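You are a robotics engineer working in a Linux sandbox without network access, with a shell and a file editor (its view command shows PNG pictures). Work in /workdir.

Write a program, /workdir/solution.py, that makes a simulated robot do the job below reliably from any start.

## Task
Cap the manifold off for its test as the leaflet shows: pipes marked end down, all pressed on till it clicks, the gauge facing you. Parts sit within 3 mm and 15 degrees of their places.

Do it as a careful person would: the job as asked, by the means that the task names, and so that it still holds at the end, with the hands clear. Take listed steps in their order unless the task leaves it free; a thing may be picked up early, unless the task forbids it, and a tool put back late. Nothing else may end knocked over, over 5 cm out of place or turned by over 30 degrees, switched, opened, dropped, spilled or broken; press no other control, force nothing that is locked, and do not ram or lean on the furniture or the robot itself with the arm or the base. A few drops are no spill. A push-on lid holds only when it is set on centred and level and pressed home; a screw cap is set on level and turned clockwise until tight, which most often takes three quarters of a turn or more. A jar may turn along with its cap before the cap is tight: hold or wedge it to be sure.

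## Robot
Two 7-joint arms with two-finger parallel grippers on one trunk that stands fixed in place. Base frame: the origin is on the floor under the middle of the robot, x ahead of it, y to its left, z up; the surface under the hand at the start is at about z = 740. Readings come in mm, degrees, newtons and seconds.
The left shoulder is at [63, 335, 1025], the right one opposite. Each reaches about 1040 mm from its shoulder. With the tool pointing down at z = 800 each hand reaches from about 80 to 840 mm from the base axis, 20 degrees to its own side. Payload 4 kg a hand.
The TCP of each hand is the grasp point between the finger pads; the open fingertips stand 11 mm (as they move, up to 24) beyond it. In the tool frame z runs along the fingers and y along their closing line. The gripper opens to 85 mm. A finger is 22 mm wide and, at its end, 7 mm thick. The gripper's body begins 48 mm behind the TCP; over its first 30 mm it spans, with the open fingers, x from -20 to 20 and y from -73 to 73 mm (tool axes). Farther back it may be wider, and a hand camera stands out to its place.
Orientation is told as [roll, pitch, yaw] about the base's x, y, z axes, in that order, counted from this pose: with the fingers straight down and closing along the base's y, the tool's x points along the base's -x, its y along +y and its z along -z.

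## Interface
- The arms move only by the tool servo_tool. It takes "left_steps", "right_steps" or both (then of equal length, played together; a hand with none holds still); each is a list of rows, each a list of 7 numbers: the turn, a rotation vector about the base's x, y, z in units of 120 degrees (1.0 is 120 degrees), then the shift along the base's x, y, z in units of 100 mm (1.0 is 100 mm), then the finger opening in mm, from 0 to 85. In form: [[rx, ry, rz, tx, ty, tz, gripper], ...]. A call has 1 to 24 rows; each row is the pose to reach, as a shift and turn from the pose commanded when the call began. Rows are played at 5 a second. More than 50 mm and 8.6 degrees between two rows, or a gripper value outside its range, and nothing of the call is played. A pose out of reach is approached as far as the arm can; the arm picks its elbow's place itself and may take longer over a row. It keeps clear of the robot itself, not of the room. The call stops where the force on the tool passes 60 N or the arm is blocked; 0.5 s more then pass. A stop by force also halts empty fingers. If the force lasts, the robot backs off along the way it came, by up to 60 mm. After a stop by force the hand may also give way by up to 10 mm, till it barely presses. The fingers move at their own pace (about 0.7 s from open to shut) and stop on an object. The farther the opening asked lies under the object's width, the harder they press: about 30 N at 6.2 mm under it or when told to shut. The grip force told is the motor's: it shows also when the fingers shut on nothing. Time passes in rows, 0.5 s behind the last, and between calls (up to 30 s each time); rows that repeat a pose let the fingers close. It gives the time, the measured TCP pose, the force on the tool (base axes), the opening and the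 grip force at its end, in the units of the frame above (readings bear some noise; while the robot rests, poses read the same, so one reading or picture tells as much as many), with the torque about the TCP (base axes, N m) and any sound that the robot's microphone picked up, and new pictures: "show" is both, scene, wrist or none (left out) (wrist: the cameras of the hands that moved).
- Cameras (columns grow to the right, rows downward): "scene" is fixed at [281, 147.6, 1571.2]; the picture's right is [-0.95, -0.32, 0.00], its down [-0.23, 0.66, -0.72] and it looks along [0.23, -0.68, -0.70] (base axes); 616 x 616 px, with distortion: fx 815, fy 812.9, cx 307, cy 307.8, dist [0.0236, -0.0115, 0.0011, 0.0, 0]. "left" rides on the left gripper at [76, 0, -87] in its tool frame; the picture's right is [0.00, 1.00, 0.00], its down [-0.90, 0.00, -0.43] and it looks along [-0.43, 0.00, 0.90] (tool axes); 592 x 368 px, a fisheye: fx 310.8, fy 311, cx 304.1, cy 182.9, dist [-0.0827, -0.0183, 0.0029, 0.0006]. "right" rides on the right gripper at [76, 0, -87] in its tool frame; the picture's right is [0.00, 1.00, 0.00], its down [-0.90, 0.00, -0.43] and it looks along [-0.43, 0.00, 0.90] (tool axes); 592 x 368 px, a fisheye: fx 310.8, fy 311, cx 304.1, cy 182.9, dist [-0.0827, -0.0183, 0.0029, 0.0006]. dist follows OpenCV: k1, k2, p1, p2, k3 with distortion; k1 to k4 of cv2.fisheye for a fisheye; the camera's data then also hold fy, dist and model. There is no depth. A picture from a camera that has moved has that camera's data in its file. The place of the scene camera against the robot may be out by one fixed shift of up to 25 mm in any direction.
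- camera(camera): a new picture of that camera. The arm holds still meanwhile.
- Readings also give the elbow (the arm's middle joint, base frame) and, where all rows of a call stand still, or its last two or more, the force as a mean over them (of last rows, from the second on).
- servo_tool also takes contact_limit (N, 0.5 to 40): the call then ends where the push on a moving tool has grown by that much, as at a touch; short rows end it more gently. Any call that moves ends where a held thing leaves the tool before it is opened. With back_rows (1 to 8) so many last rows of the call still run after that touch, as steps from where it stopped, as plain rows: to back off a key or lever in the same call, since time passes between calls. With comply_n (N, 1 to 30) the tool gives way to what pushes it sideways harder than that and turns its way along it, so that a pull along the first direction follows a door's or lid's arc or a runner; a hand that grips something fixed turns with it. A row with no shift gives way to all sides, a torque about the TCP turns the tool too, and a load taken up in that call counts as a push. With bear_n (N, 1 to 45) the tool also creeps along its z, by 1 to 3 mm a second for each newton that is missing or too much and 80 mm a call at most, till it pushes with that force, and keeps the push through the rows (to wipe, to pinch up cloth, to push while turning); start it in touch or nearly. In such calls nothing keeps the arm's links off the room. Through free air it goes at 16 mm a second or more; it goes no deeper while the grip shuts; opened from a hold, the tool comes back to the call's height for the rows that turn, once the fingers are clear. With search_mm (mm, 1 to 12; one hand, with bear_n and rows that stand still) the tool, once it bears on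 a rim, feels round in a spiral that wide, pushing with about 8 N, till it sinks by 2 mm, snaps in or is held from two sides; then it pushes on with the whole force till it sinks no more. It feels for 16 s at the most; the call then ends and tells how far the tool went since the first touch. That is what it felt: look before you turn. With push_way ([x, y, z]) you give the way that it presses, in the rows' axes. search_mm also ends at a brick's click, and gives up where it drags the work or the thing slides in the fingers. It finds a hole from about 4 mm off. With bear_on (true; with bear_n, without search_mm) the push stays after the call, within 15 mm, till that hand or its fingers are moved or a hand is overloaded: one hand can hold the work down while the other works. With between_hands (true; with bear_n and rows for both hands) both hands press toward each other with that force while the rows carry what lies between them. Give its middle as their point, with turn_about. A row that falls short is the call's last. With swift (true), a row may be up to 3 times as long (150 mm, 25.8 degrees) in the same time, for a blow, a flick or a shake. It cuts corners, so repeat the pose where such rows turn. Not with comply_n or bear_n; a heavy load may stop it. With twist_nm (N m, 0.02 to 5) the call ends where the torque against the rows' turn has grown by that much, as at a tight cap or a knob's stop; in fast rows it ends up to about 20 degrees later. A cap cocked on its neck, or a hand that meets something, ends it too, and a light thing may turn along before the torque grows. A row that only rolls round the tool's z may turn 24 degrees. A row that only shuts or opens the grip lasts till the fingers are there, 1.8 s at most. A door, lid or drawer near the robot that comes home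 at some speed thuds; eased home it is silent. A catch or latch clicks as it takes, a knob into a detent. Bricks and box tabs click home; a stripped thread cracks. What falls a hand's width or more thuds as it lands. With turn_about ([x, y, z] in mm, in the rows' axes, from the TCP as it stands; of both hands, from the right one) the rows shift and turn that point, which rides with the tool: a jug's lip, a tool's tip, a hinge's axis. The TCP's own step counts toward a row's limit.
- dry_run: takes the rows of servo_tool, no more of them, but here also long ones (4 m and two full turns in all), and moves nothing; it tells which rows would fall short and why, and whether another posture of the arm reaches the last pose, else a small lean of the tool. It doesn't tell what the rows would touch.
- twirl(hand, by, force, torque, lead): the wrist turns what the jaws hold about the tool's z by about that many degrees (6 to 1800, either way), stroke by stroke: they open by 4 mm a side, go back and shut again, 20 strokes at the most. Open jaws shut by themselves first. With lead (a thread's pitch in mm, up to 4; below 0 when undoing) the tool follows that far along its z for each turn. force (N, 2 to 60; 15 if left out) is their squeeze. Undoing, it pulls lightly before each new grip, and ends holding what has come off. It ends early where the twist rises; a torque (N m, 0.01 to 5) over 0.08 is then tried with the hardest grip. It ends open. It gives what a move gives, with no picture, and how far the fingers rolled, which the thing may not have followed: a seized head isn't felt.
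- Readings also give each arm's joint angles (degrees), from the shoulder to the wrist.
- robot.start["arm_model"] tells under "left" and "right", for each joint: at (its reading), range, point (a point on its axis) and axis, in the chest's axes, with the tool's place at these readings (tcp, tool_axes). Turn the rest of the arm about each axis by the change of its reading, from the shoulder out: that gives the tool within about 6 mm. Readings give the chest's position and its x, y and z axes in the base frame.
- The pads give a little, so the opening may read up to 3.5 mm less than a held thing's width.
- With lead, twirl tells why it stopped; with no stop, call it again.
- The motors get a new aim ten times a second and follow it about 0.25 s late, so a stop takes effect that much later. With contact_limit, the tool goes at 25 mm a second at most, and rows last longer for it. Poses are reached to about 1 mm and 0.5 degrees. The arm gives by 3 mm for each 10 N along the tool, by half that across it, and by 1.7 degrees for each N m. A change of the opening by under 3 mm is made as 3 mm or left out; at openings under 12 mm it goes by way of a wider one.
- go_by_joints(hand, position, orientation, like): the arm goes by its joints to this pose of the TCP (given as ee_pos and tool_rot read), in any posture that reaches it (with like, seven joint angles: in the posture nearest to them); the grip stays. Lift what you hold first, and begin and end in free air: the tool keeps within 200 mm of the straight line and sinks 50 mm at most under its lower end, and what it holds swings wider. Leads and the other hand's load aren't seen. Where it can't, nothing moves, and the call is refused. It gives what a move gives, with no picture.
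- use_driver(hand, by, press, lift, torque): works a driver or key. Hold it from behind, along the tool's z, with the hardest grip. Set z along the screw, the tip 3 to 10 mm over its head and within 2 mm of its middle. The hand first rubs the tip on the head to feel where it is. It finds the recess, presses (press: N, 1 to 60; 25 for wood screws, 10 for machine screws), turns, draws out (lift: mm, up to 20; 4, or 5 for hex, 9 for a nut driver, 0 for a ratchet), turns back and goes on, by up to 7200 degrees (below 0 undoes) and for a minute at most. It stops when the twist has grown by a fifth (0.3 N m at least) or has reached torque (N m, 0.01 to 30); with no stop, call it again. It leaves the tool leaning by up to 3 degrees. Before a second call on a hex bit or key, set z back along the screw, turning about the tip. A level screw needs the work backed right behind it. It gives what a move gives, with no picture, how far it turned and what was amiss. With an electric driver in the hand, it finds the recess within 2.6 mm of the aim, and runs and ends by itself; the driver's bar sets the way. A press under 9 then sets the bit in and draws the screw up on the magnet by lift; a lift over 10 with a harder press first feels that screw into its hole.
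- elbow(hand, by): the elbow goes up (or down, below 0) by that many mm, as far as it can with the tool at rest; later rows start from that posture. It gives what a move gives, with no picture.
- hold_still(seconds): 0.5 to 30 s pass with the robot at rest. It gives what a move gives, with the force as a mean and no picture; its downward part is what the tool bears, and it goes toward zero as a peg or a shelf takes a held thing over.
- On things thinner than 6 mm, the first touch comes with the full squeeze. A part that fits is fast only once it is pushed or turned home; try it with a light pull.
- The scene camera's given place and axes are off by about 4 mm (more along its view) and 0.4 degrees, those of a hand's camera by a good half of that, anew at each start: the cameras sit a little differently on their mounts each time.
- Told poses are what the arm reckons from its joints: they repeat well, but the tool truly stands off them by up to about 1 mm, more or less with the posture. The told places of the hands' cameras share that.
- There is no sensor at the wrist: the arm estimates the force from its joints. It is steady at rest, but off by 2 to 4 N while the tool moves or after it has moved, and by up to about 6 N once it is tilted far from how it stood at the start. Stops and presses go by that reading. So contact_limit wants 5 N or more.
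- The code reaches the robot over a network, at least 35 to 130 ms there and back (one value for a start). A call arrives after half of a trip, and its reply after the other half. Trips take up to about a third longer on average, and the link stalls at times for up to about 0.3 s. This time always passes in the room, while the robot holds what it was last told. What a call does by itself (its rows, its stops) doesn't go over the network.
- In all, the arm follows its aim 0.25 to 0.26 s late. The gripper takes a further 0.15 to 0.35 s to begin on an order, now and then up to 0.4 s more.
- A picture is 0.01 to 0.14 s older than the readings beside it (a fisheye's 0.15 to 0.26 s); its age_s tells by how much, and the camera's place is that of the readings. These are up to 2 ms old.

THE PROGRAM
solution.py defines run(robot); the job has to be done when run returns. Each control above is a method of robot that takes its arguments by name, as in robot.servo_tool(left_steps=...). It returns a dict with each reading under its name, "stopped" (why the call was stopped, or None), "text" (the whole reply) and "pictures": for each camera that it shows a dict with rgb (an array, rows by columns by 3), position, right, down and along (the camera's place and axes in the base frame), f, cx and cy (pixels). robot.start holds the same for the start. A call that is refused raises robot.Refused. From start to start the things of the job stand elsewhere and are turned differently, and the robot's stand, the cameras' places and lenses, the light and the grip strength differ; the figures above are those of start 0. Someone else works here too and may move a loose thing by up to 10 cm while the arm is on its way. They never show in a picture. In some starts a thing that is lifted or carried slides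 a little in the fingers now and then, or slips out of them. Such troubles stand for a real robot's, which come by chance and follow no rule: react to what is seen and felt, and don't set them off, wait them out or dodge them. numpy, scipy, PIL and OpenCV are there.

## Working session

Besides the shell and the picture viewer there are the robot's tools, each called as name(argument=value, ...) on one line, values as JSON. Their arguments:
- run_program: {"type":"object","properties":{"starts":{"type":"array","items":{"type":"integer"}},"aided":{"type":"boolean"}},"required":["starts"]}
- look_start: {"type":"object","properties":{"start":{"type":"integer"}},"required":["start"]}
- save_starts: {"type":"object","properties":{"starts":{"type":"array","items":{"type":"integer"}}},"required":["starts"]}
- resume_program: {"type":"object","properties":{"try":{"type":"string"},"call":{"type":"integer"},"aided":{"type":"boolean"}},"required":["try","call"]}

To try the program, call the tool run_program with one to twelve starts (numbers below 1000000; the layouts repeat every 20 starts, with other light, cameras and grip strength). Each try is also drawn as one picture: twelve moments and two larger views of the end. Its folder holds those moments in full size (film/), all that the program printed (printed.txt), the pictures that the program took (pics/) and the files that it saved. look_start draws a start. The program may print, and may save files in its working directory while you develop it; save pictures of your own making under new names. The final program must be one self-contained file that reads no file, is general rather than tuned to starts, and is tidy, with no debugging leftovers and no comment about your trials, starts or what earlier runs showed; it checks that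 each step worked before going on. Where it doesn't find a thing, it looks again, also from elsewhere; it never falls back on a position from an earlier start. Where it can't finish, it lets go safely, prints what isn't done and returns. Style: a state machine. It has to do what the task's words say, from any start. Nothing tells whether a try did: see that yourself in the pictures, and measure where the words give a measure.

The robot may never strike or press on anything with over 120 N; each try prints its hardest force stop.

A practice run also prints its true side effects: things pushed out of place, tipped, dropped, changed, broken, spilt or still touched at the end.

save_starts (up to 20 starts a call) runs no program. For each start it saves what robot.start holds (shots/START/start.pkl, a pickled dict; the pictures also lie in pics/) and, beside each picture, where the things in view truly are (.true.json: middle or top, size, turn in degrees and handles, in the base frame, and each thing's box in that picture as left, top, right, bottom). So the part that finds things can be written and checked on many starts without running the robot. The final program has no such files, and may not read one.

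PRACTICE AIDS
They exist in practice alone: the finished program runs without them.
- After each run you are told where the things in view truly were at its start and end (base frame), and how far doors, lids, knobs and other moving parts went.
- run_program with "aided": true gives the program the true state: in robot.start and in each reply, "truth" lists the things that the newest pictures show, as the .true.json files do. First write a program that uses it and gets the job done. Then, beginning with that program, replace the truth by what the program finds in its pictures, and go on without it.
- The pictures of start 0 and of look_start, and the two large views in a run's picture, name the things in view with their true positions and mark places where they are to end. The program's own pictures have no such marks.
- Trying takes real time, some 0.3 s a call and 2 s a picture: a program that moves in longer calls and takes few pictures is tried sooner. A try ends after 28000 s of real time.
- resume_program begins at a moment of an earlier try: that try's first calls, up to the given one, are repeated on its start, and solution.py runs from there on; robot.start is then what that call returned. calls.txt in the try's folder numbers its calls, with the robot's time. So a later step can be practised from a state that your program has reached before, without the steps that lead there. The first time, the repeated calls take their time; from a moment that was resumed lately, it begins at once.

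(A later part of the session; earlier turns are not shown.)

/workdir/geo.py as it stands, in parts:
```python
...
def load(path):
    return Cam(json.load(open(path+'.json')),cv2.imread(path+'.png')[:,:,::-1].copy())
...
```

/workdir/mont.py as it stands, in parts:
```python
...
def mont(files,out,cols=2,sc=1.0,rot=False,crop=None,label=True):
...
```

```bash
cd /workdir && ls && cat geo.py && cat mont.py && cat harness.py
```

```text
brief.py
geo.py
harness.py
mont.py
pics
runs
shots
solution.py
sounds.py
start0
v
import json,cv2,numpy as np
class Cam:
    def __init__(s,d,rgb=None):
        s.p=np.array(d['position'],float)
        R=np.array([d['right'],d['down'],d['along']],float).T
        u,_,vt=np.linalg.svd(R); s.R=u@vt
        s.f=np.array([d['f'],d['fy']]); s.c=np.array([d['cx'],d['cy']]); s.k=np.array(d['dist'],float); s.fish=d['model']=='fisheye'
        s.rgb=d['rgb'] if rgb is None else rgb
    def proj(s,P):
        q=(np.asarray(P,float)-s.p)@s.R
        if s.fish:
            r=np.hypot(q[...,0],q[...,1])+1e-9; t=np.arctan2(r,q[...,2]); t2=t*t
            td=t*(1+t2*(s.k[0]+t2*(s.k[1]+t2*(s.k[2]+t2*s.k[3]))))
            return q[...,:2]*(td/r)[...,None]*s.f+s.c
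        x=q[...,0]/q[...,2];y=q[...,1]/q[...,2];r2=x*x+y*y;k1,k2,p1,p2,k3=s.k
        g=1+r2*(k1+r2*(k2+r2*k3))
        return np.stack([x*g+2*p1*x*y+p2*(r2+2*x*x),y*g+p1*(r2+2*y*y)+2*p2*x*y],-1)*s.f+s.c
    def ray(s,uv):
        m=(np.asarray(uv,float)-s.c)/s.f
        if s.fish:
            td=np.linalg.norm(m,axis=-1)+1e-9; t=td.copy()
            for _ in range(20):
                t2=t*t; t=td/(1+t2*(s.k[0]+t2*(s.k[1]+t2*(s.k[2]+t2*s.k[3]))))
            d=np.concatenate([m*(np.sin(t)/td)[...,None],np.cos(t)[...,None]],-1)
        else:
            x=m.copy()
            for _ in range(10):
                r2=(x*x).sum(-1,keepdims=True); x=m/(1+r2*(s.k[0]+r2*s.k[1]))
            d=np.concatenate([x,np.ones_like(x[...,:1])],-1); d/=np.linalg.norm(d,axis=-1,keepdims=True)
        return d@s.R.T
    def at(s,uv,z):
        d=s.ray(uv); return s.p+d*((z-s.p[2])/d[...,2])[...,None]
def load(path):
    return Cam(json.load(open(path+'.json')),cv2.imread(path+'.png')[:,:,::-1].copy())
def tri(obs):
    A=np.zeros((3,3));b=np.zeros(3)
    for c,uv in obs:
        d=c.ray(uv);M=np.eye(3)-np.outer(d,d);A+=M;b+=M@c.p
    P=np.linalg.solve(A,b)
    return P.round(1),[round(float(np.linalg.norm(c.proj(P)-uv)),1) for c,uv in obs]
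def warp(c,o,ex,ey,w,h,res):
    X,Y=np.meshgrid(np.arange(w)*res,np.arange(h)*res)
    P=np.array(o)+X[...,None]*np.array(ex)+Y[...,None]*np.array(ey)
    uv=c.proj(P).astype(np.float32)
    return cv2.remap(c.rgb,uv[...,0],uv[...,1],cv2.INTER_CUBIC)
import sys,cv2,numpy as np
def mont(files,out,cols=2,sc=1.0,rot=False,crop=None,label=True):
    ims=[]
    for f in files:
        a=cv2.imread(f) if isinstance(f,str) else f
        if crop: a=a[crop[1]:crop[3],crop[0]:crop[2]]
        if rot: a=a[::-1,::-1]
        a=cv2.resize(a,None,fx=sc,fy=sc,interpolation=cv2.INTER_CUBIC if sc>1 else cv2.INTER_AREA)
        if label and isinstance(f,str): cv2.putText(a,f.split('/')[-1][:-4],(3,14),0,0.45,(0,255,255),1)
        ims.append(a)
    h=max(i.shape[0] for i in ims); w=max(i.shape[1] for i in ims)
    ims=[cv2.copyMakeBorder(i,0,h-i.shape[0],0,w-i.shape[1],0) for i in ims]
    while len(ims)%cols: ims.append(np.zeros_like(ims[0]))
    cv2.imwrite(out,np.vstack([np.hstack(ims[i:i+cols]) for i in range(0,len(ims),cols)]))
import numpy as np, json, pickle, re
from scipy.spatial.transform import Rotation as Rot
R0=np.diag([-1.,1,-1])
def ori(rpy): return Rot.from_euler('xyz',rpy,degrees=True).as_matrix()@R0
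KNOWN=('time_s','left_','right_ee','right_tool','right_ft','right_mean','right_wrist','right_grip','right_joint','right_elbow','right joints','chest','left joints')
class Arm:
    def __init__(s,robot):
        s.r=robot; s.last=robot.start; s.sync(); s.g=85 if robot.start['right_gripper_force']<5 else 0; s.n=0
    def sync(s):
        s.p=np.array(s.last['right_ee_pos']); s.R=ori(s.last['right_tool_rot'])
    def log(s,tag,r):
        s.last=r; s.n+=1
        extra=[l for l in r['text'].split('\n') if not l.startswith(KNOWN)]
        plog(s.n,tag,'->',r['right_ee_pos'],r['right_tool_rot'],'F',r.get('right_mean force',r['right_ft_force']),'w',r['right_gripper_width'],r['right_gripper_force'],'t',r['time_s'],r['stopped'] or '',' | '.join(extra))
    def go(s,p,rpy=(0,0,0),g=None,show=None,step=40,hold=1,**kw):
        p=np.array(p,float); R=ori(rpy); g=s.g if g is None else g
        rv=Rot.from_matrix(R@s.R.T).as_rotvec(degrees=True); d=p-s.p
        n=int(max(np.ceil(np.linalg.norm(d)/step),np.ceil(np.linalg.norm(rv)/8),1))
        rows=[[*(rv*k/n/120),*(d*k/n/100),g] for k in list(range(1,n+1))+[n]*(hold+(1 if show else 0))]
        if show: kw['show']=show
        r=s.r.servo_tool(right_steps=rows,**kw)
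        s.p=p;s.R=R;s.g=g
        s.log('go %s'%p.round(1),r)
        if r['stopped']: s.sync()
        return r
    def grip(s,g,show=None):
        kw={'show':show} if show else {}
        r=s.r.servo_tool(right_steps=[[0,0,0,0,0,0,g]]*2,**kw); s.g=g; s.log('grip %s'%g,r); return r
    def bear(s,n,rows=5,**kw):
        r=s.r.servo_tool(right_steps=[[0,0,0,0,0,0,s.g]]*rows,bear_n=n,**kw); s.log('bear %s %s'%(n,kw),r); s.sync(); return r
def truth(r,name): return [t for t in r['truth'] if name in t['name']]
def plog(*a):
    with open('log.txt','a') as f: print(*a,file=f)
```

```bash
cd /workdir && ls runs runs/010_start11 runs/010_start11/pics && cat runs/010_start11/log.txt | cut -c1-220 | head -100
```

```text
runs:
002_start0
003_start0
004_start0
005_start0
005_start1
005_start2
005_start3
006_start0
006_start10
006_start2
006_start4
006_start6
006_start9
007_start11
007_start9
008_start9
009_start9
010_start11

runs/010_start11:
calls.txt
film
film.png
log.txt
pics
printed.txt
solution.py

runs/010_start11/pics:
000_left.json
000_left.png
000_right.json
000_right.png
000_scene.json
000_scene.png
006_right.json
006_right.png
006_scene.json
006_scene.png
007_right.json
007_right.png
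007_scene.json
007_scene.png
008_right.json
008_right.png
008_scene.json
008_scene.png
009_right.json
009_right.png
009_scene.json
009_scene.png
010_right.json
010_right.png
010_scene.json
010_scene.png
011_right.json
011_right.png
011_scene.json
011_scene.png
012_right.json
012_right.png
013_right.json
013_right.png
014_right.json
014_right.png
021_right.json
021_right.png
023_right.json
023_right.png
023_scene.json
023_scene.png
027_right.json
027_right.png
028_right.json
028_right.png
031_right.json
031_right.png
033_right.json
033_right.png
044_right.json
044_right.png
051_right.json
051_right.png
056_right.json
056_right.png
057_right.json
057_right.png
060_right.json
060_right.png
[374.8, 365.7, 1084.8] None
{'stopped': None, 'text': 'right hand would fall short: row 1 (row 1: joint 6, 7 at its end (1 is at the shoulder); short by 1.0 mm and 25.0 degrees; another posture of the arm reaches the last pose)', 'right hand would 
{'stopped': None, 'text': 'every row is in reach', 'every row is in reach': ''}
{'stopped': None, 'text': 'right hand would fall short: row 1 (row 1: joint 6 at its end (1 is at the shoulder); short by 270.0 mm and 0.0 degrees; no clear posture reaches the last pose from here)', 'right hand would fa
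{'stopped': None, 'text': 'every row is in reach', 'every row is in reach': ''}
1 go [ 450. -450.  900.] -> [449.0, -450.0, 900.2] [0.1, 0.0, 0.0] F [0.2, -3.16, 0.53] w 85.3 0.1 t 7.4  
2 go [ 450. -450.  900.] -> [449.6, -450.4, 900.6] [0.1, 0.0, 90.0] F [1.32, -1.88, -0.34] w 85.3 0.1 t 11.4  
3 go [ 450. -450.  900.] -> [449.2, -450.7, 900.4] [-0.1, -0.2, 0.1] F [1.82, -0.25, 0.74] w 30.4 0.0 t 15.4  
4 go [ 450. -450.  900.] -> [449.6, -450.1, 900.5] [0.0, 0.0, 90.0] F [1.07, -1.87, 0.4] w 30.4 0.2 t 19.4  
5 go [ 450. -450.  900.] -> [449.4, -450.5, 900.4] [-0.1, -0.3, 0.0] F [0.35, -2.77, -0.04] w 0.0 26.3 t 23.4  
6 go [ 450. -450.  900.] -> [449.5, -450.5, 900.4] [-0.1, -0.3, 0.0] F [0.32, -2.83, -0.03] w 50.4 0.0 t 25.7  
7 go [ 540. -765.  900.] -> [539.5, -765.3, 899.6] [0.0, -0.2, 0.2] F [0.63, 0.26, 0.35] w 70.5 0.0 t 28.5  
8 go [ 560. -765.  860.] -> [559.6, -765.5, 860.0] [0.1, -25.0, -0.1] F [1.43, -3.13, 1.3] w 70.5 0.2 t 30.3  
9 go [ 585. -740.  870.] -> [584.7, -740.0, 869.7] [0.1, -0.1, 69.8] F [0.99, -0.4, -0.07] w 70.5 0.1 t 33.2  
10 go [ 585. -765.  900.] -> [584.4, -765.3, 899.8] [-0.1, -0.1, 0.0] F [0.0, -0.2, 0.4] w 70.5 0.0 t 35.8  
11 go [ 585. -765.  837.] -> [584.3, -764.8, 837.2] [-0.1, -0.1, 0.0] F [1.4, -1.2, 1.3] w 70.5 0.1 t 37.0  
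12 go [ 585. -765.  797.] -> [584.7, -765.1, 797.8] [-0.1, -0.2, 0.0] F [-1.0, -1.2, 1.8] w 70.5 0.0 t 38.1  
13 grip 0 -> [584.9, -765.2, 797.4] [-0.2, -0.2, 0.1] F [-1.12, -1.18, 1.39] w 48.4 33.4 t 40.2  
14 go [ 585. -765.  900.] -> [584.8, -765.0, 900.4] [-0.1, -0.1, 0.1] F [0.41, -1.53, -0.48] w 48.4 32.2 t 41.7  
15 go [ 350. -800.  900.] -> [349.3, -800.5, 900.2] [-0.1, 0.0, 0.0] F [1.3, -1.3, -0.7] w 48.4 32.4 t 43.7  
16 go [ 350. -800.  900.] -> [349.5, -800.4, 900.0] [-0.1, -0.1, 0.0] F [1.35, -1.27, -0.64] w 48.4 32.3 t 44.9  
17 go [ 350. -800.  788.] -> [349.3, -800.6, 791.5] [-0.1, -0.1, 0.0] F [0.8, -2.2, 1.8] w 48.4 32.2 t 50.4 stopped in row 13 (right hand): the force on the tool changed by as much as was asked; the commanded pose now li
18 grip 70 -> [349.3, -800.7, 791.5] [-0.1, -0.1, 0.0] F [0.8, -2.32, 1.53] w 70.5 0.1 t 51.9  
19 go [ 350. -800.  900.] -> [350.0, -799.8, 899.9] [-0.1, -0.1, 0.0] F [0.61, -1.06, 0.55] w 70.5 0.2 t 53.5  
[]
20 go [ 540. -765.  860.] -> [540.1, -765.5, 859.3] [-0.1, -0.1, 0.0] F [0.35, -1.85, 0.74] w 70.5 0.1 t 55.5  
21 go [ 361. -596.  860.] -> [360.5, -595.9, 859.7] [-0.1, 0.2, -40.9] F [1.4, -1.6, 0.0] w 70.5 0.0 t 57.6  
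22 go [ 361. -596.  790.] -> [361.7, -596.1, 790.0] [0.0, 0.0, 49.0] F [1.0, -2.26, 1.08] w 85.3 0.2 t 61.0  
23 go [ 361. -566.  800.] -> [361.5, -566.1, 800.1] [0.0, -24.7, 49.2] F [1.87, -3.42, 1.15] w 85.3 0.0 t 62.8  
24 go [ 361. -596.  860.] -> [361.4, -596.4, 860.0] [0.2, 0.0, -41.0] F [0.0, -2.1, -0.2] w 29.6 0.1 t 66.0  
25 go [ 361. -596.  800.] -> [360.9, -596.6, 799.2] [0.2, 0.1, -40.9] F [1.1, -1.5, 0.3] w 29.6 0.0 t 67.1  
26 go [ 361. -596.  767.] -> [361.1, -596.0, 766.6] [0.2, 0.1, -40.9] F [0.6, -2.8, 1.8] w 29.6 0.1 t 68.1  
27 grip 0 -> [361.1, -595.9, 766.6] [0.2, 0.1, -40.9] F [0.62, -2.73, 1.91] w 14.0 32.9 t 69.5  
28 go [ 361. -596.  900.] -> [361.4, -596.0, 899.7] [0.0, 0.1, -40.9] F [0.8, -2.0, -0.4] w 14.0 32.6 t 71.0  
29 go [ 350. -650.  900.] -> [350.1, -650.2, 899.9] [0.2, -60.2, -0.3] F [1.9, -1.4, 0.5] w 14.0 32.3 t 74.5  
30 go [ 350. -650.  800.] -> [350.5, -649.9, 799.6] [0.1, -60.1, -0.2] F [1.4, -2.8, 1.3] w 14.0 32.9 t 75.8  
31 grip 60 -> [350.6, -650.1, 799.4] [0.2, -60.1, -0.2] F [1.47, -2.5, 1.75] w 60.1 0.1 t 77.8  
32 go [ 350. -650.  830.] -> [350.7, -650.0, 829.9] [-0.1, -0.2, 0.0] F [0.84, -0.87, 0.12] w 60.1 0.0 t 80.8  
33 go [ 442. -398.  860.] -> [442.1, -398.1, 859.9] [-0.1, -0.2, 0.0] F [-0.3, -2.9, -0.4] w 42.1 0.1 t 83.0  
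34 go [ 442. -398.  800.] -> [441.7, -398.4, 799.8] [0.0, 0.1, 0.0] F [0.7, -1.5, 1.2] w 42.1 0.1 t 84.2  
35 go [ 442. -398.  767.] -> [442.0, -398.0, 767.0] [-0.1, 0.1, 0.0] F [0.7, -2.5, 1.2] w 42.1 0.0 t 85.1  
36 grip 0 -> [442.0, -397.9, 767.1] [0.0, 0.1, 0.0] F [0.72, -2.49, 1.08] w 26.0 33.0 t 86.7  
37 go [ 442. -398.  900.] -> [442.0, -398.2, 899.8] [0.0, 0.1, 0.1] F [2.45, -2.37, 0.09] w 26.0 32.8 t 88.5  
38 go [ 330. -480.  900.] -> [384.2, -441.0, 899.8] [0.1, -31.0, 0.0] F [2.4, -2.2, 0.2] w 26.0 32.8 t 91.1  right hand out of reach, approached as far as the arm can: row 5 (row 5: joint 4 at its end (1 is at the should
39 go [ 330. -480.  790.] -> [386.8, -441.7, 876.8] [0.2, -30.3, 0.0] F [1.0, -2.0, -0.4] w 26.0 33.0 t 95.1  right hand out of reach, approached as far as the arm can: row 1 (row 1: joint 4 at its end (1 is at the shoul
40 grip 60 -> [386.8, -441.8, 876.8] [0.2, -30.3, 0.0] F [1.0, -2.01, -0.06] w 60.1 0.0 t 96.8  heard: thud
41 go [ 330. -480.  850.] -> [386.7, -441.5, 936.9] [0.3, 29.5, -0.1] F [1.3, -1.39, 0.64] w 60.1 0.1 t 99.6  
{'name': 'push-fit stop end', 'centre': [346.0, -431.0, 753.0], 'size': [26.0, 26.0, 29.0], 'yaw': 108.0, 'tilt': 90, 'foot_top_z': [738.0, 769.0]}
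42 go [ 306. -431.  820.] -> [361.9, -392.7, 906.7] [0.2, 29.6, -0.1] F [-0.08, -0.74, 0.47] w 85.3 0.1 t 101.0  
43 go [ 346. -431.  830.] -> [402.2, -392.6, 916.5] [0.3, 29.5, 89.9] F [-0.9, -0.7, 0.4] w 85.3 0.1 t 104.2  
44 go [ 386. -431.  820.] -> [442.7, -392.4, 906.6] [0.4, 29.6, -179.9] F [-0.05, -1.32, 1.07] w 85.3 0.2 t 107.5  
```

```bash
cd /workdir && python3 -c "
from mont import mont
d='runs/010_start11/pics/'
mont([d+'%03d_scene.png'%i for i in (6,7,8,9,10,23)],'v/a.png',3,0.9)
mont([d+'%03d_right.png'%i for i in (6,8,10,11,12,13,14,21,23,27,28,31,33,44,51,56)],'v/b.png',3,1.0)
"
```

```text
(no output)
```

View /workdir/v/a.png

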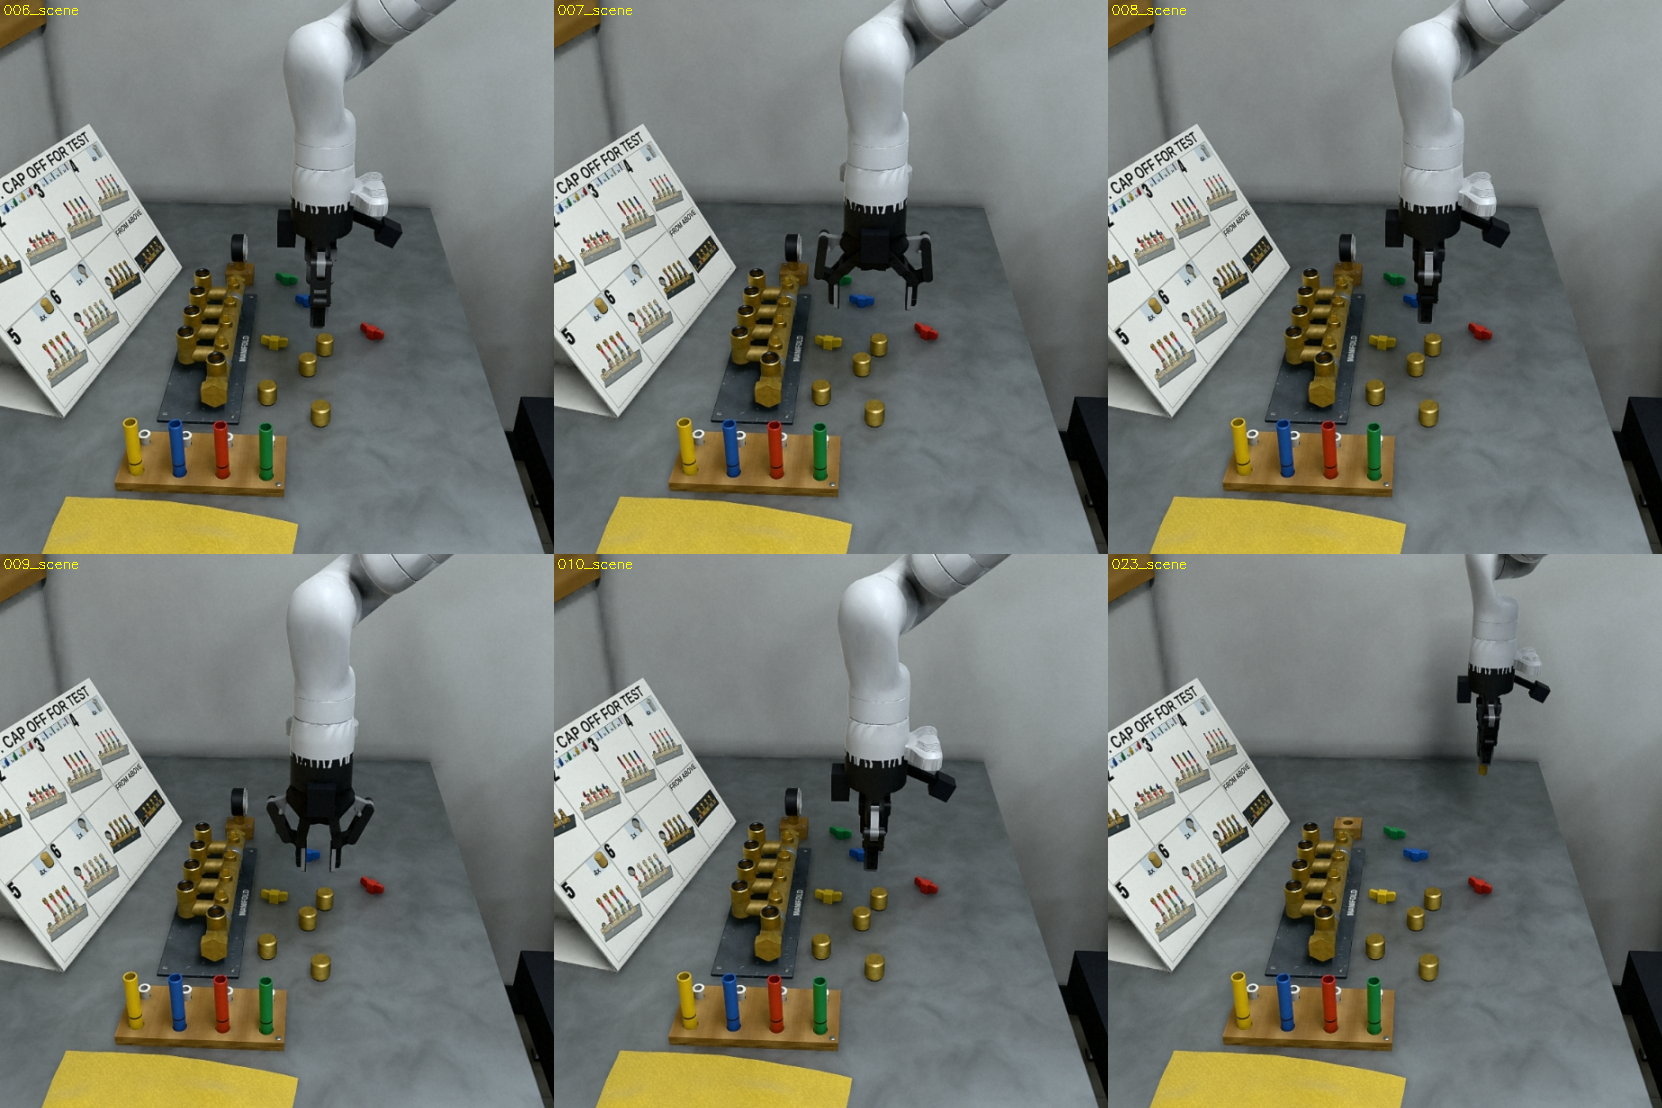

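View /workdir/v/b.png

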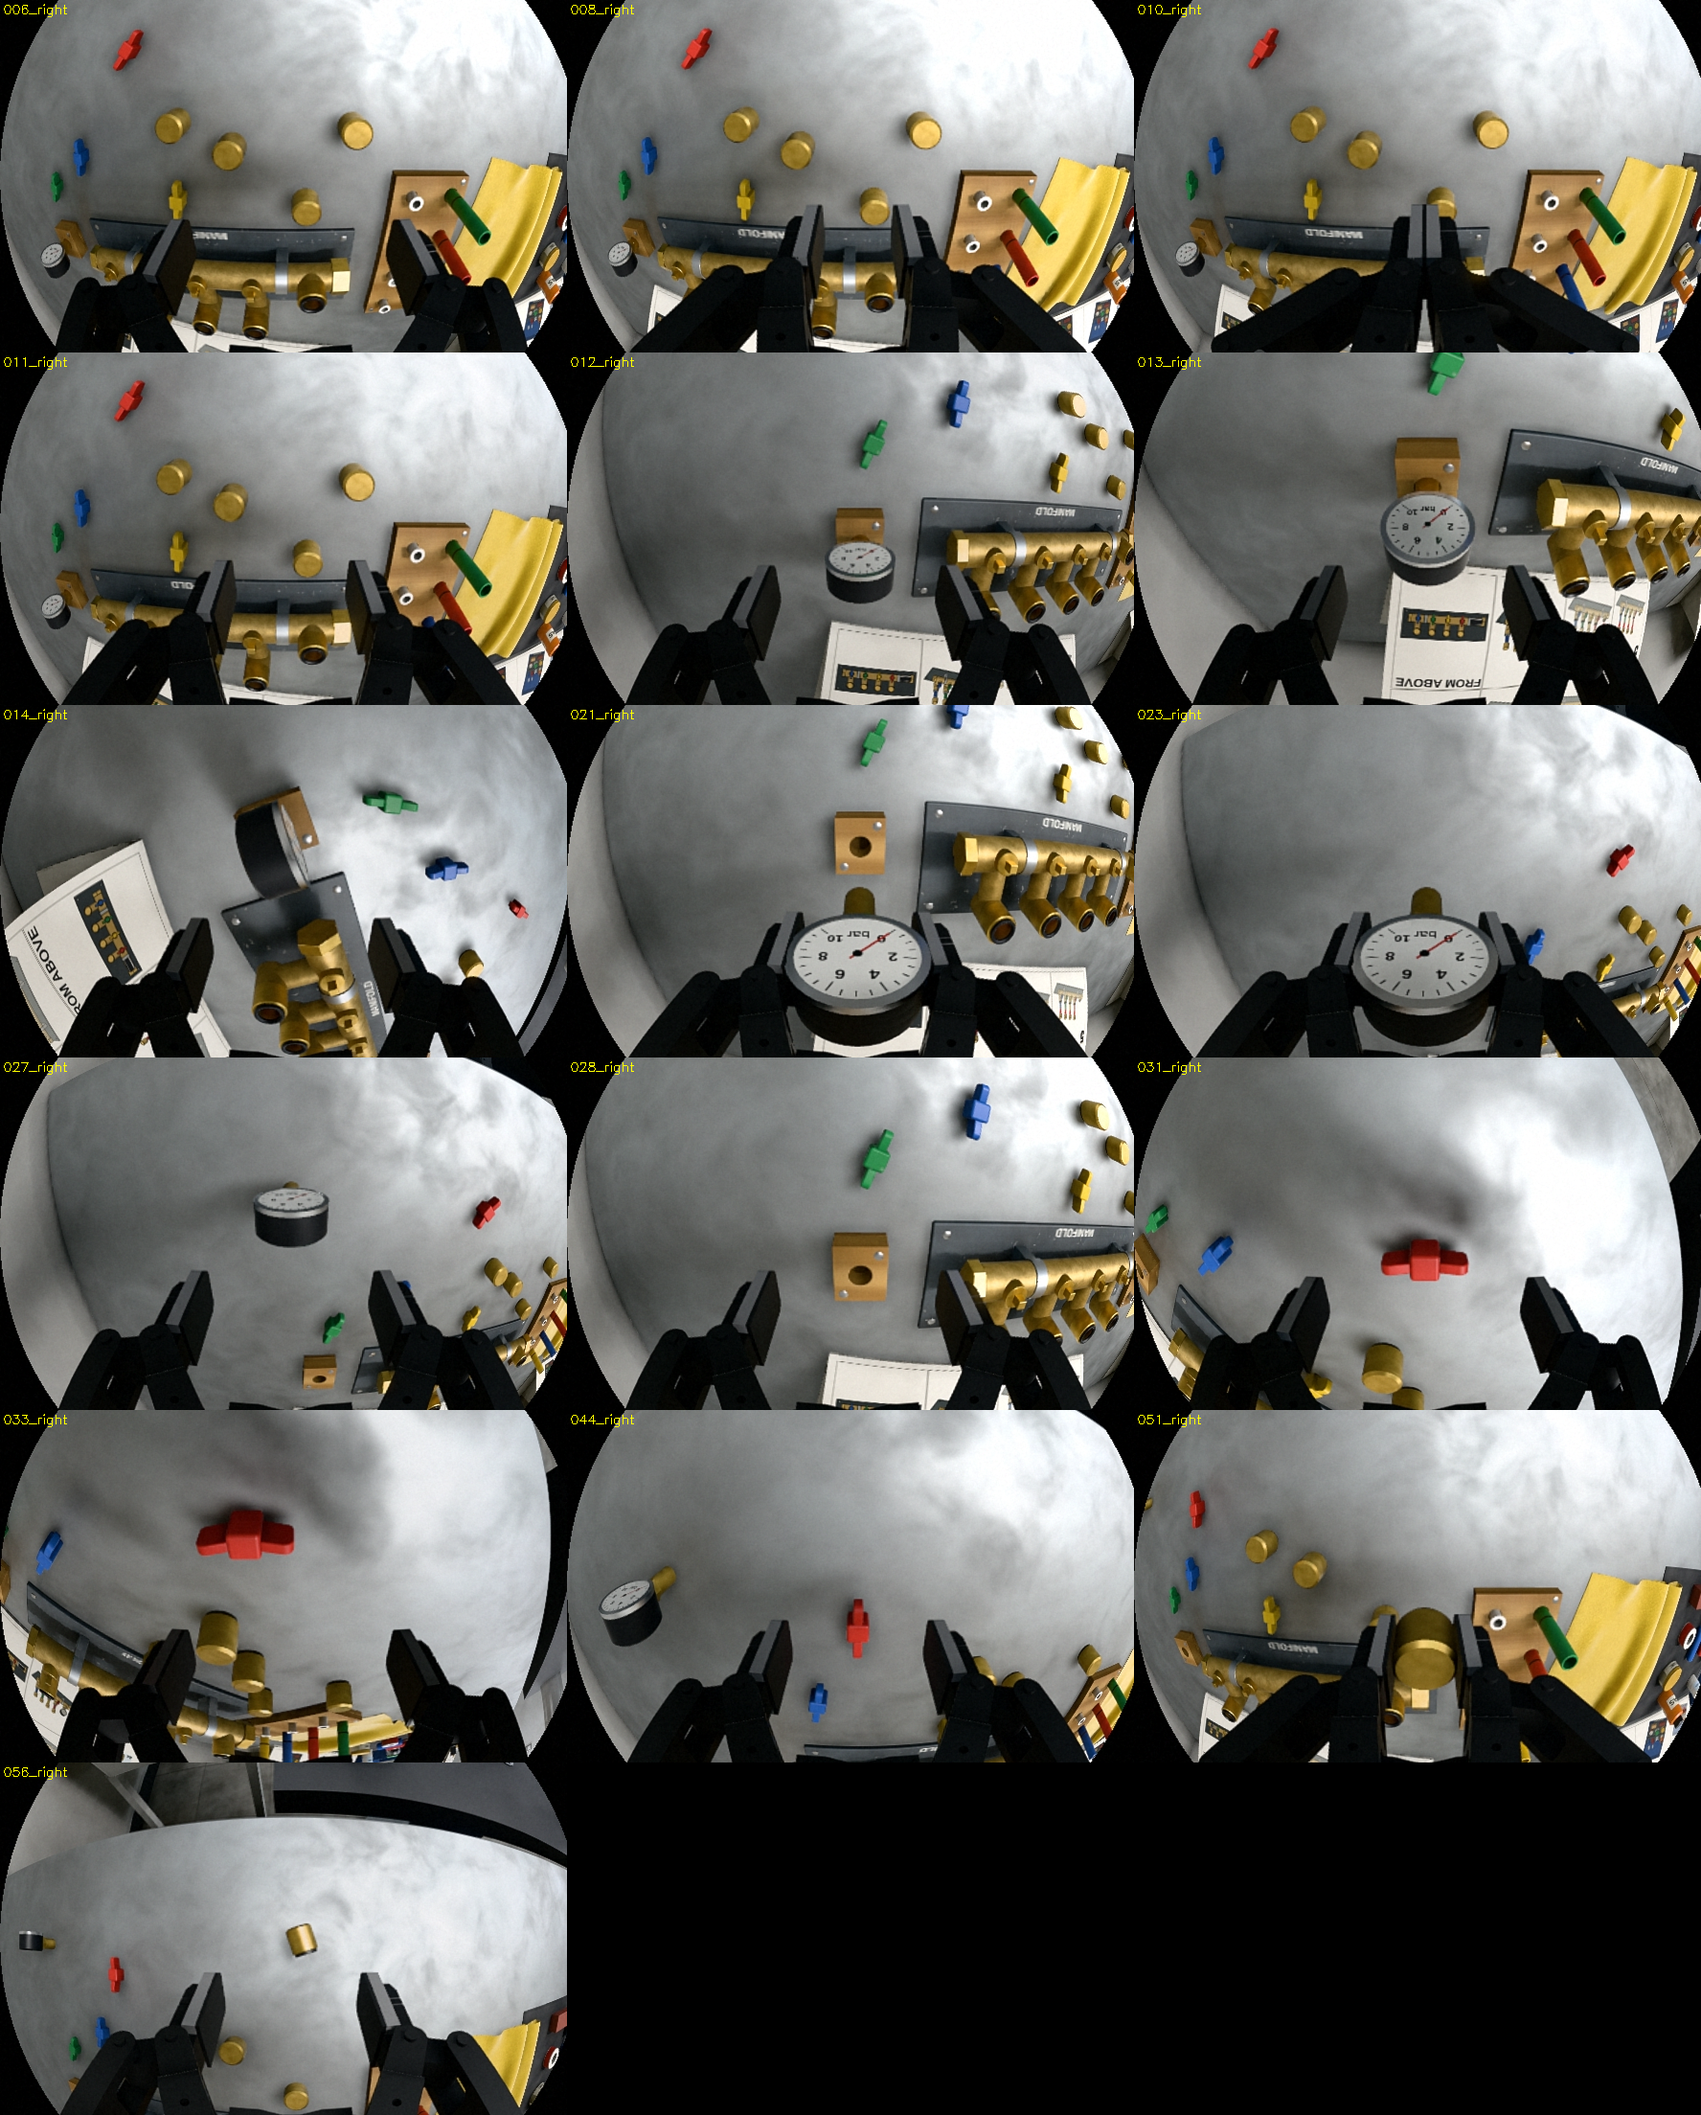

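```bash
cd /workdir
ls runs/002_start0/pics | grep png | tr '\n' ' '; python3 - <<'E'
import pickle,numpy as np
for s in range(20):
    d=pickle.load(open(f'/workdir/shots/{s}/start.pkl','rb'))
    print(s,d['right_ee_pos'],d['right_tool_rot'],d['right_joint angles'],d['left_ee_pos'],d['pictures']['right']['rgb'].shape,round(d['pictures']['right']['f']))
for j in d['arm_model']['right']['joints'] if 'joints' in d['arm_model']['right'] else d['arm_model']['right'].items(): print(j)
E
grep -h -o "heard: .*" runs/*/log.txt | cut -c1-60| sort | uniq -c
```

```text
000_left.png 000_right.png 000_scene.png 001_right.png 002_right.png 003_right.png 005_right.png 006_right.png 007_right.png 008_right.png 010_right.png 011_right.png 012_right.png 014_right.png 015_right.png 016_right.png 018_right.png 019_right.png 019_scene.png 0 [361.3, -503.0, 1067.1] [0.1, 0.0, 0.0] [0.6, 5.5, 34.4, 97.6, -3.3, 77.9, -145.7] [543.4, -12.9, 1084.4] (368, 592, 3) 311
1 [388.9, -580.5, 1033.7] [-0.1, 0.0, 0.0] [-23.5, 15.4, 18.5, 91.4, -5.0, 74.0, -137.3] [375.7, -17.2, 1011.6] (368, 592, 3) 311
2 [463.7, -592.3, 1041.5] [0.1, -0.2, -0.1] [-11.3, 26.1, 35.5, 77.5, -15.1, 81.1, -133.9] [377.1, -0.5, 1048.0] (368, 592, 3) 311
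3 [458.9, -575.8, 1049.0] [0.0, 0.0, 0.0] [-10.2, 23.8, 33.5, 79.0, -13.0, 81.0, -136.5] [543.2, -0.5, 1079.5] (368, 592, 3) 311
4 [334.5, -469.2, 1035.3] [0.0, -0.3, 0.0] [-14.3, 0.8, 13.3, 107.9, -0.3, 71.1, -152.4] [451.2, -88.1, 1109.3] (368, 592, 3) 311
5 [432.5, -454.7, 1116.0] [-0.1, -0.1, 0.1] [22.0, 13.5, 53.4, 82.9, -10.7, 88.8, -149.0] [375.6, -8.1, 1088.1] (368, 592, 3) 311
6 [491.0, -525.2, 1069.8] [0.0, 0.0, 0.0] [3.9, 26.2, 46.7, 75.0, -18.8, 86.5, -139.0] [376.9, -14.0, 1022.1] (368, 592, 3) 311
7 [258.3, -380.4, 1094.3] [0.0, 0.0, 0.1] [-82.6, -23.2, -40.2, 109.0, -14.7, 89.2, -134.9] [374.4, -36.0, 1084.6] (368, 592, 3) 311
8 [466.2, -590.3, 1025.2] [0.0, 0.0, 0.0] [-13.3, 26.2, 31.1, 79.3, -13.5, 78.2, -135.4] [542.4, -27.2, 1080.8] (368, 592, 3) 311
9 [468.4, -588.4, 1032.4] [0.0, 0.0, 0.0] [-13.0, 26.2, 31.2, 78.1, -13.4, 79.5, -135.9] [455.5, -61.8, 1120.2] (368, 592, 3) 311
10 [481.8, -577.8, 1018.1] [0.0, 0.0, 0.1] [-9.0, 28.0, 35.1, 78.9, -16.0, 78.0, -135.6] [535.4, -93.5, 1014.7] (368, 592, 3) 311
11 [353.7, -477.0, 1074.9] [0.1, 0.0, 0.0] [-6.7, 2.3, 21.4, 99.0, -1.0, 78.9, -151.8] [374.3, -34.7, 1084.6] (368, 592, 3) 311
12 [441.0, -585.1, 1052.4] [0.0, 0.0, 0.1] [-16.1, 21.6, 26.8, 80.3, -9.6, 80.5, -137.1] [374.8, -27.2, 1100.3] (368, 592, 3) 311
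13 [389.1, -536.4, 1101.6] [0.0, 0.0, 0.0] [-4.3, 10.9, 35.1, 85.7, -6.3, 85.3, -140.6] [373.3, -40.7, 990.5] (368, 592, 3) 311
14 [422.2, -462.8, 1110.9] [0.1, 0.0, 0.0] [17.1, 11.6, 47.6, 84.9, -8.6, 87.3, -149.8] [373.5, -46.9, 1050.3] (368, 592, 3) 311
15 [415.2, -552.2, 1082.9] [0.0, 0.0, 0.0] [-9.4, 15.5, 31.0, 83.3, -8.0, 83.4, -139.6] [375.5, -5.9, 1094.1] (368, 592, 3) 311
16 [396.0, -485.9, 1120.0] [0.0, 0.0, 0.0] [16.5, 9.2, 50.4, 85.8, -7.1, 88.4, -146.2] [374.0, -42.2, 1051.3] (368, 592, 3) 311
17 [403.9, -479.7, 1087.9] [0.0, 0.0, -0.1] [9.7, 9.5, 40.4, 90.3, -6.2, 82.5, -149.0] [454.5, -70.4, 1061.5] (368, 592, 3) 311
18 [391.7, -591.7, 1029.3] [0.0, 0.0, 0.1] [-26.2, 16.7, 16.5, 90.2, -4.9, 73.7, -136.6] [373.9, -40.8, 1103.2] (368, 592, 3) 311
19 [465.7, -493.3, 1053.8] [0.0, 0.0, 0.0] [7.6, 20.4, 42.9, 84.7, -13.9, 80.3, -144.1] [374.0, -39.5, 990.0] (368, 592, 3) 311
('at', [7.57, 20.43, 42.88, 84.66, -13.94, 80.3, -144.13])
('range', [[-175.0, 175.0], [-126.0, 126.0], [-175.0, 175.0], [2.0, 145.0], [-175.0, 175.0], [-117.0, 117.0], [-175.0, 175.0]])
('point', [[60.0, -330.0, -128.4], [60.7, -335.3, 0.0], [134.4, -332.0, 197.1], [210.6, -317.1, 392.8], [380.6, -432.3, 356.3], [465.3, -493.3, 338.6], [465.6, -493.3, 171.1]])
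('axis', [[0.0, 0.0, 1.0], [-0.1318, 0.9913, 0.0], [-0.3461, -0.046, -0.9371], [0.5356, 0.8104, -0.2376], [-0.7992, 0.5773, 0.1675], [0.5855, 0.8107, -0.0002], [-0.0007, 0.0007, 1.0]])
('slides', [False, False, False, False, False, False, False])
('tcp', [465.7, -493.4, 29.1])
('tool_axes', [[-1.0, -0.0006, -0.0007], [-0.0006, 1.0, -0.0007], [0.0007, -0.0007, -1.0]])
     11 heard: pop
      2 heard: pop | stopped in row 11 (right hand): the force on th
      1 heard: pop | stopped in row 13 (right hand): the force on th
      2 heard: pop | stopped in row 5 (right hand): it sank and bear
      1 heard: pop | stopped in row 5 (right hand): the force on the
     45 heard: snap
     11 heard: snap | stopped in row 11 (right hand): the force on t
     12 heard: snap | stopped in row 12 (right hand): the force on t
      5 heard: snap | stopped in row 13 (right hand): the force on t
      9 heard: snap | stopped in row 5 (right hand): it sank and bea
      1 heard: snap | stopped in row 9 (right hand): the force on th
      1 heard: snap, pop | stopped in row 11 (right hand): the force
      2 heard: snap, pop | stopped in row 12 (right hand): the force
      1 heard: snap, pop | stopped in row 13 (right hand): the force
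      1 heard: snap, snap
      1 heard: thud
```

```bash
cd /workdir && python3 -c "
from mont import mont
import glob
mont(['shots/%d/pics/000_right.png'%i for i in range(20)] if glob.glob('shots/0/pics/000_right.png') else sorted(glob.glob('shots/*/pics/*right.png')),'v/a.png',4,0.75,label=False)
"; ls shots/0 shots/0/pics
```

```text
shots/0:
pics
start.pkl

shots/0/pics:
000_left.json
000_left.png
000_left.true.json
000_right.json
000_right.png
000_right.true.json
000_scene.json
000_scene.png
000_scene.true.json
```

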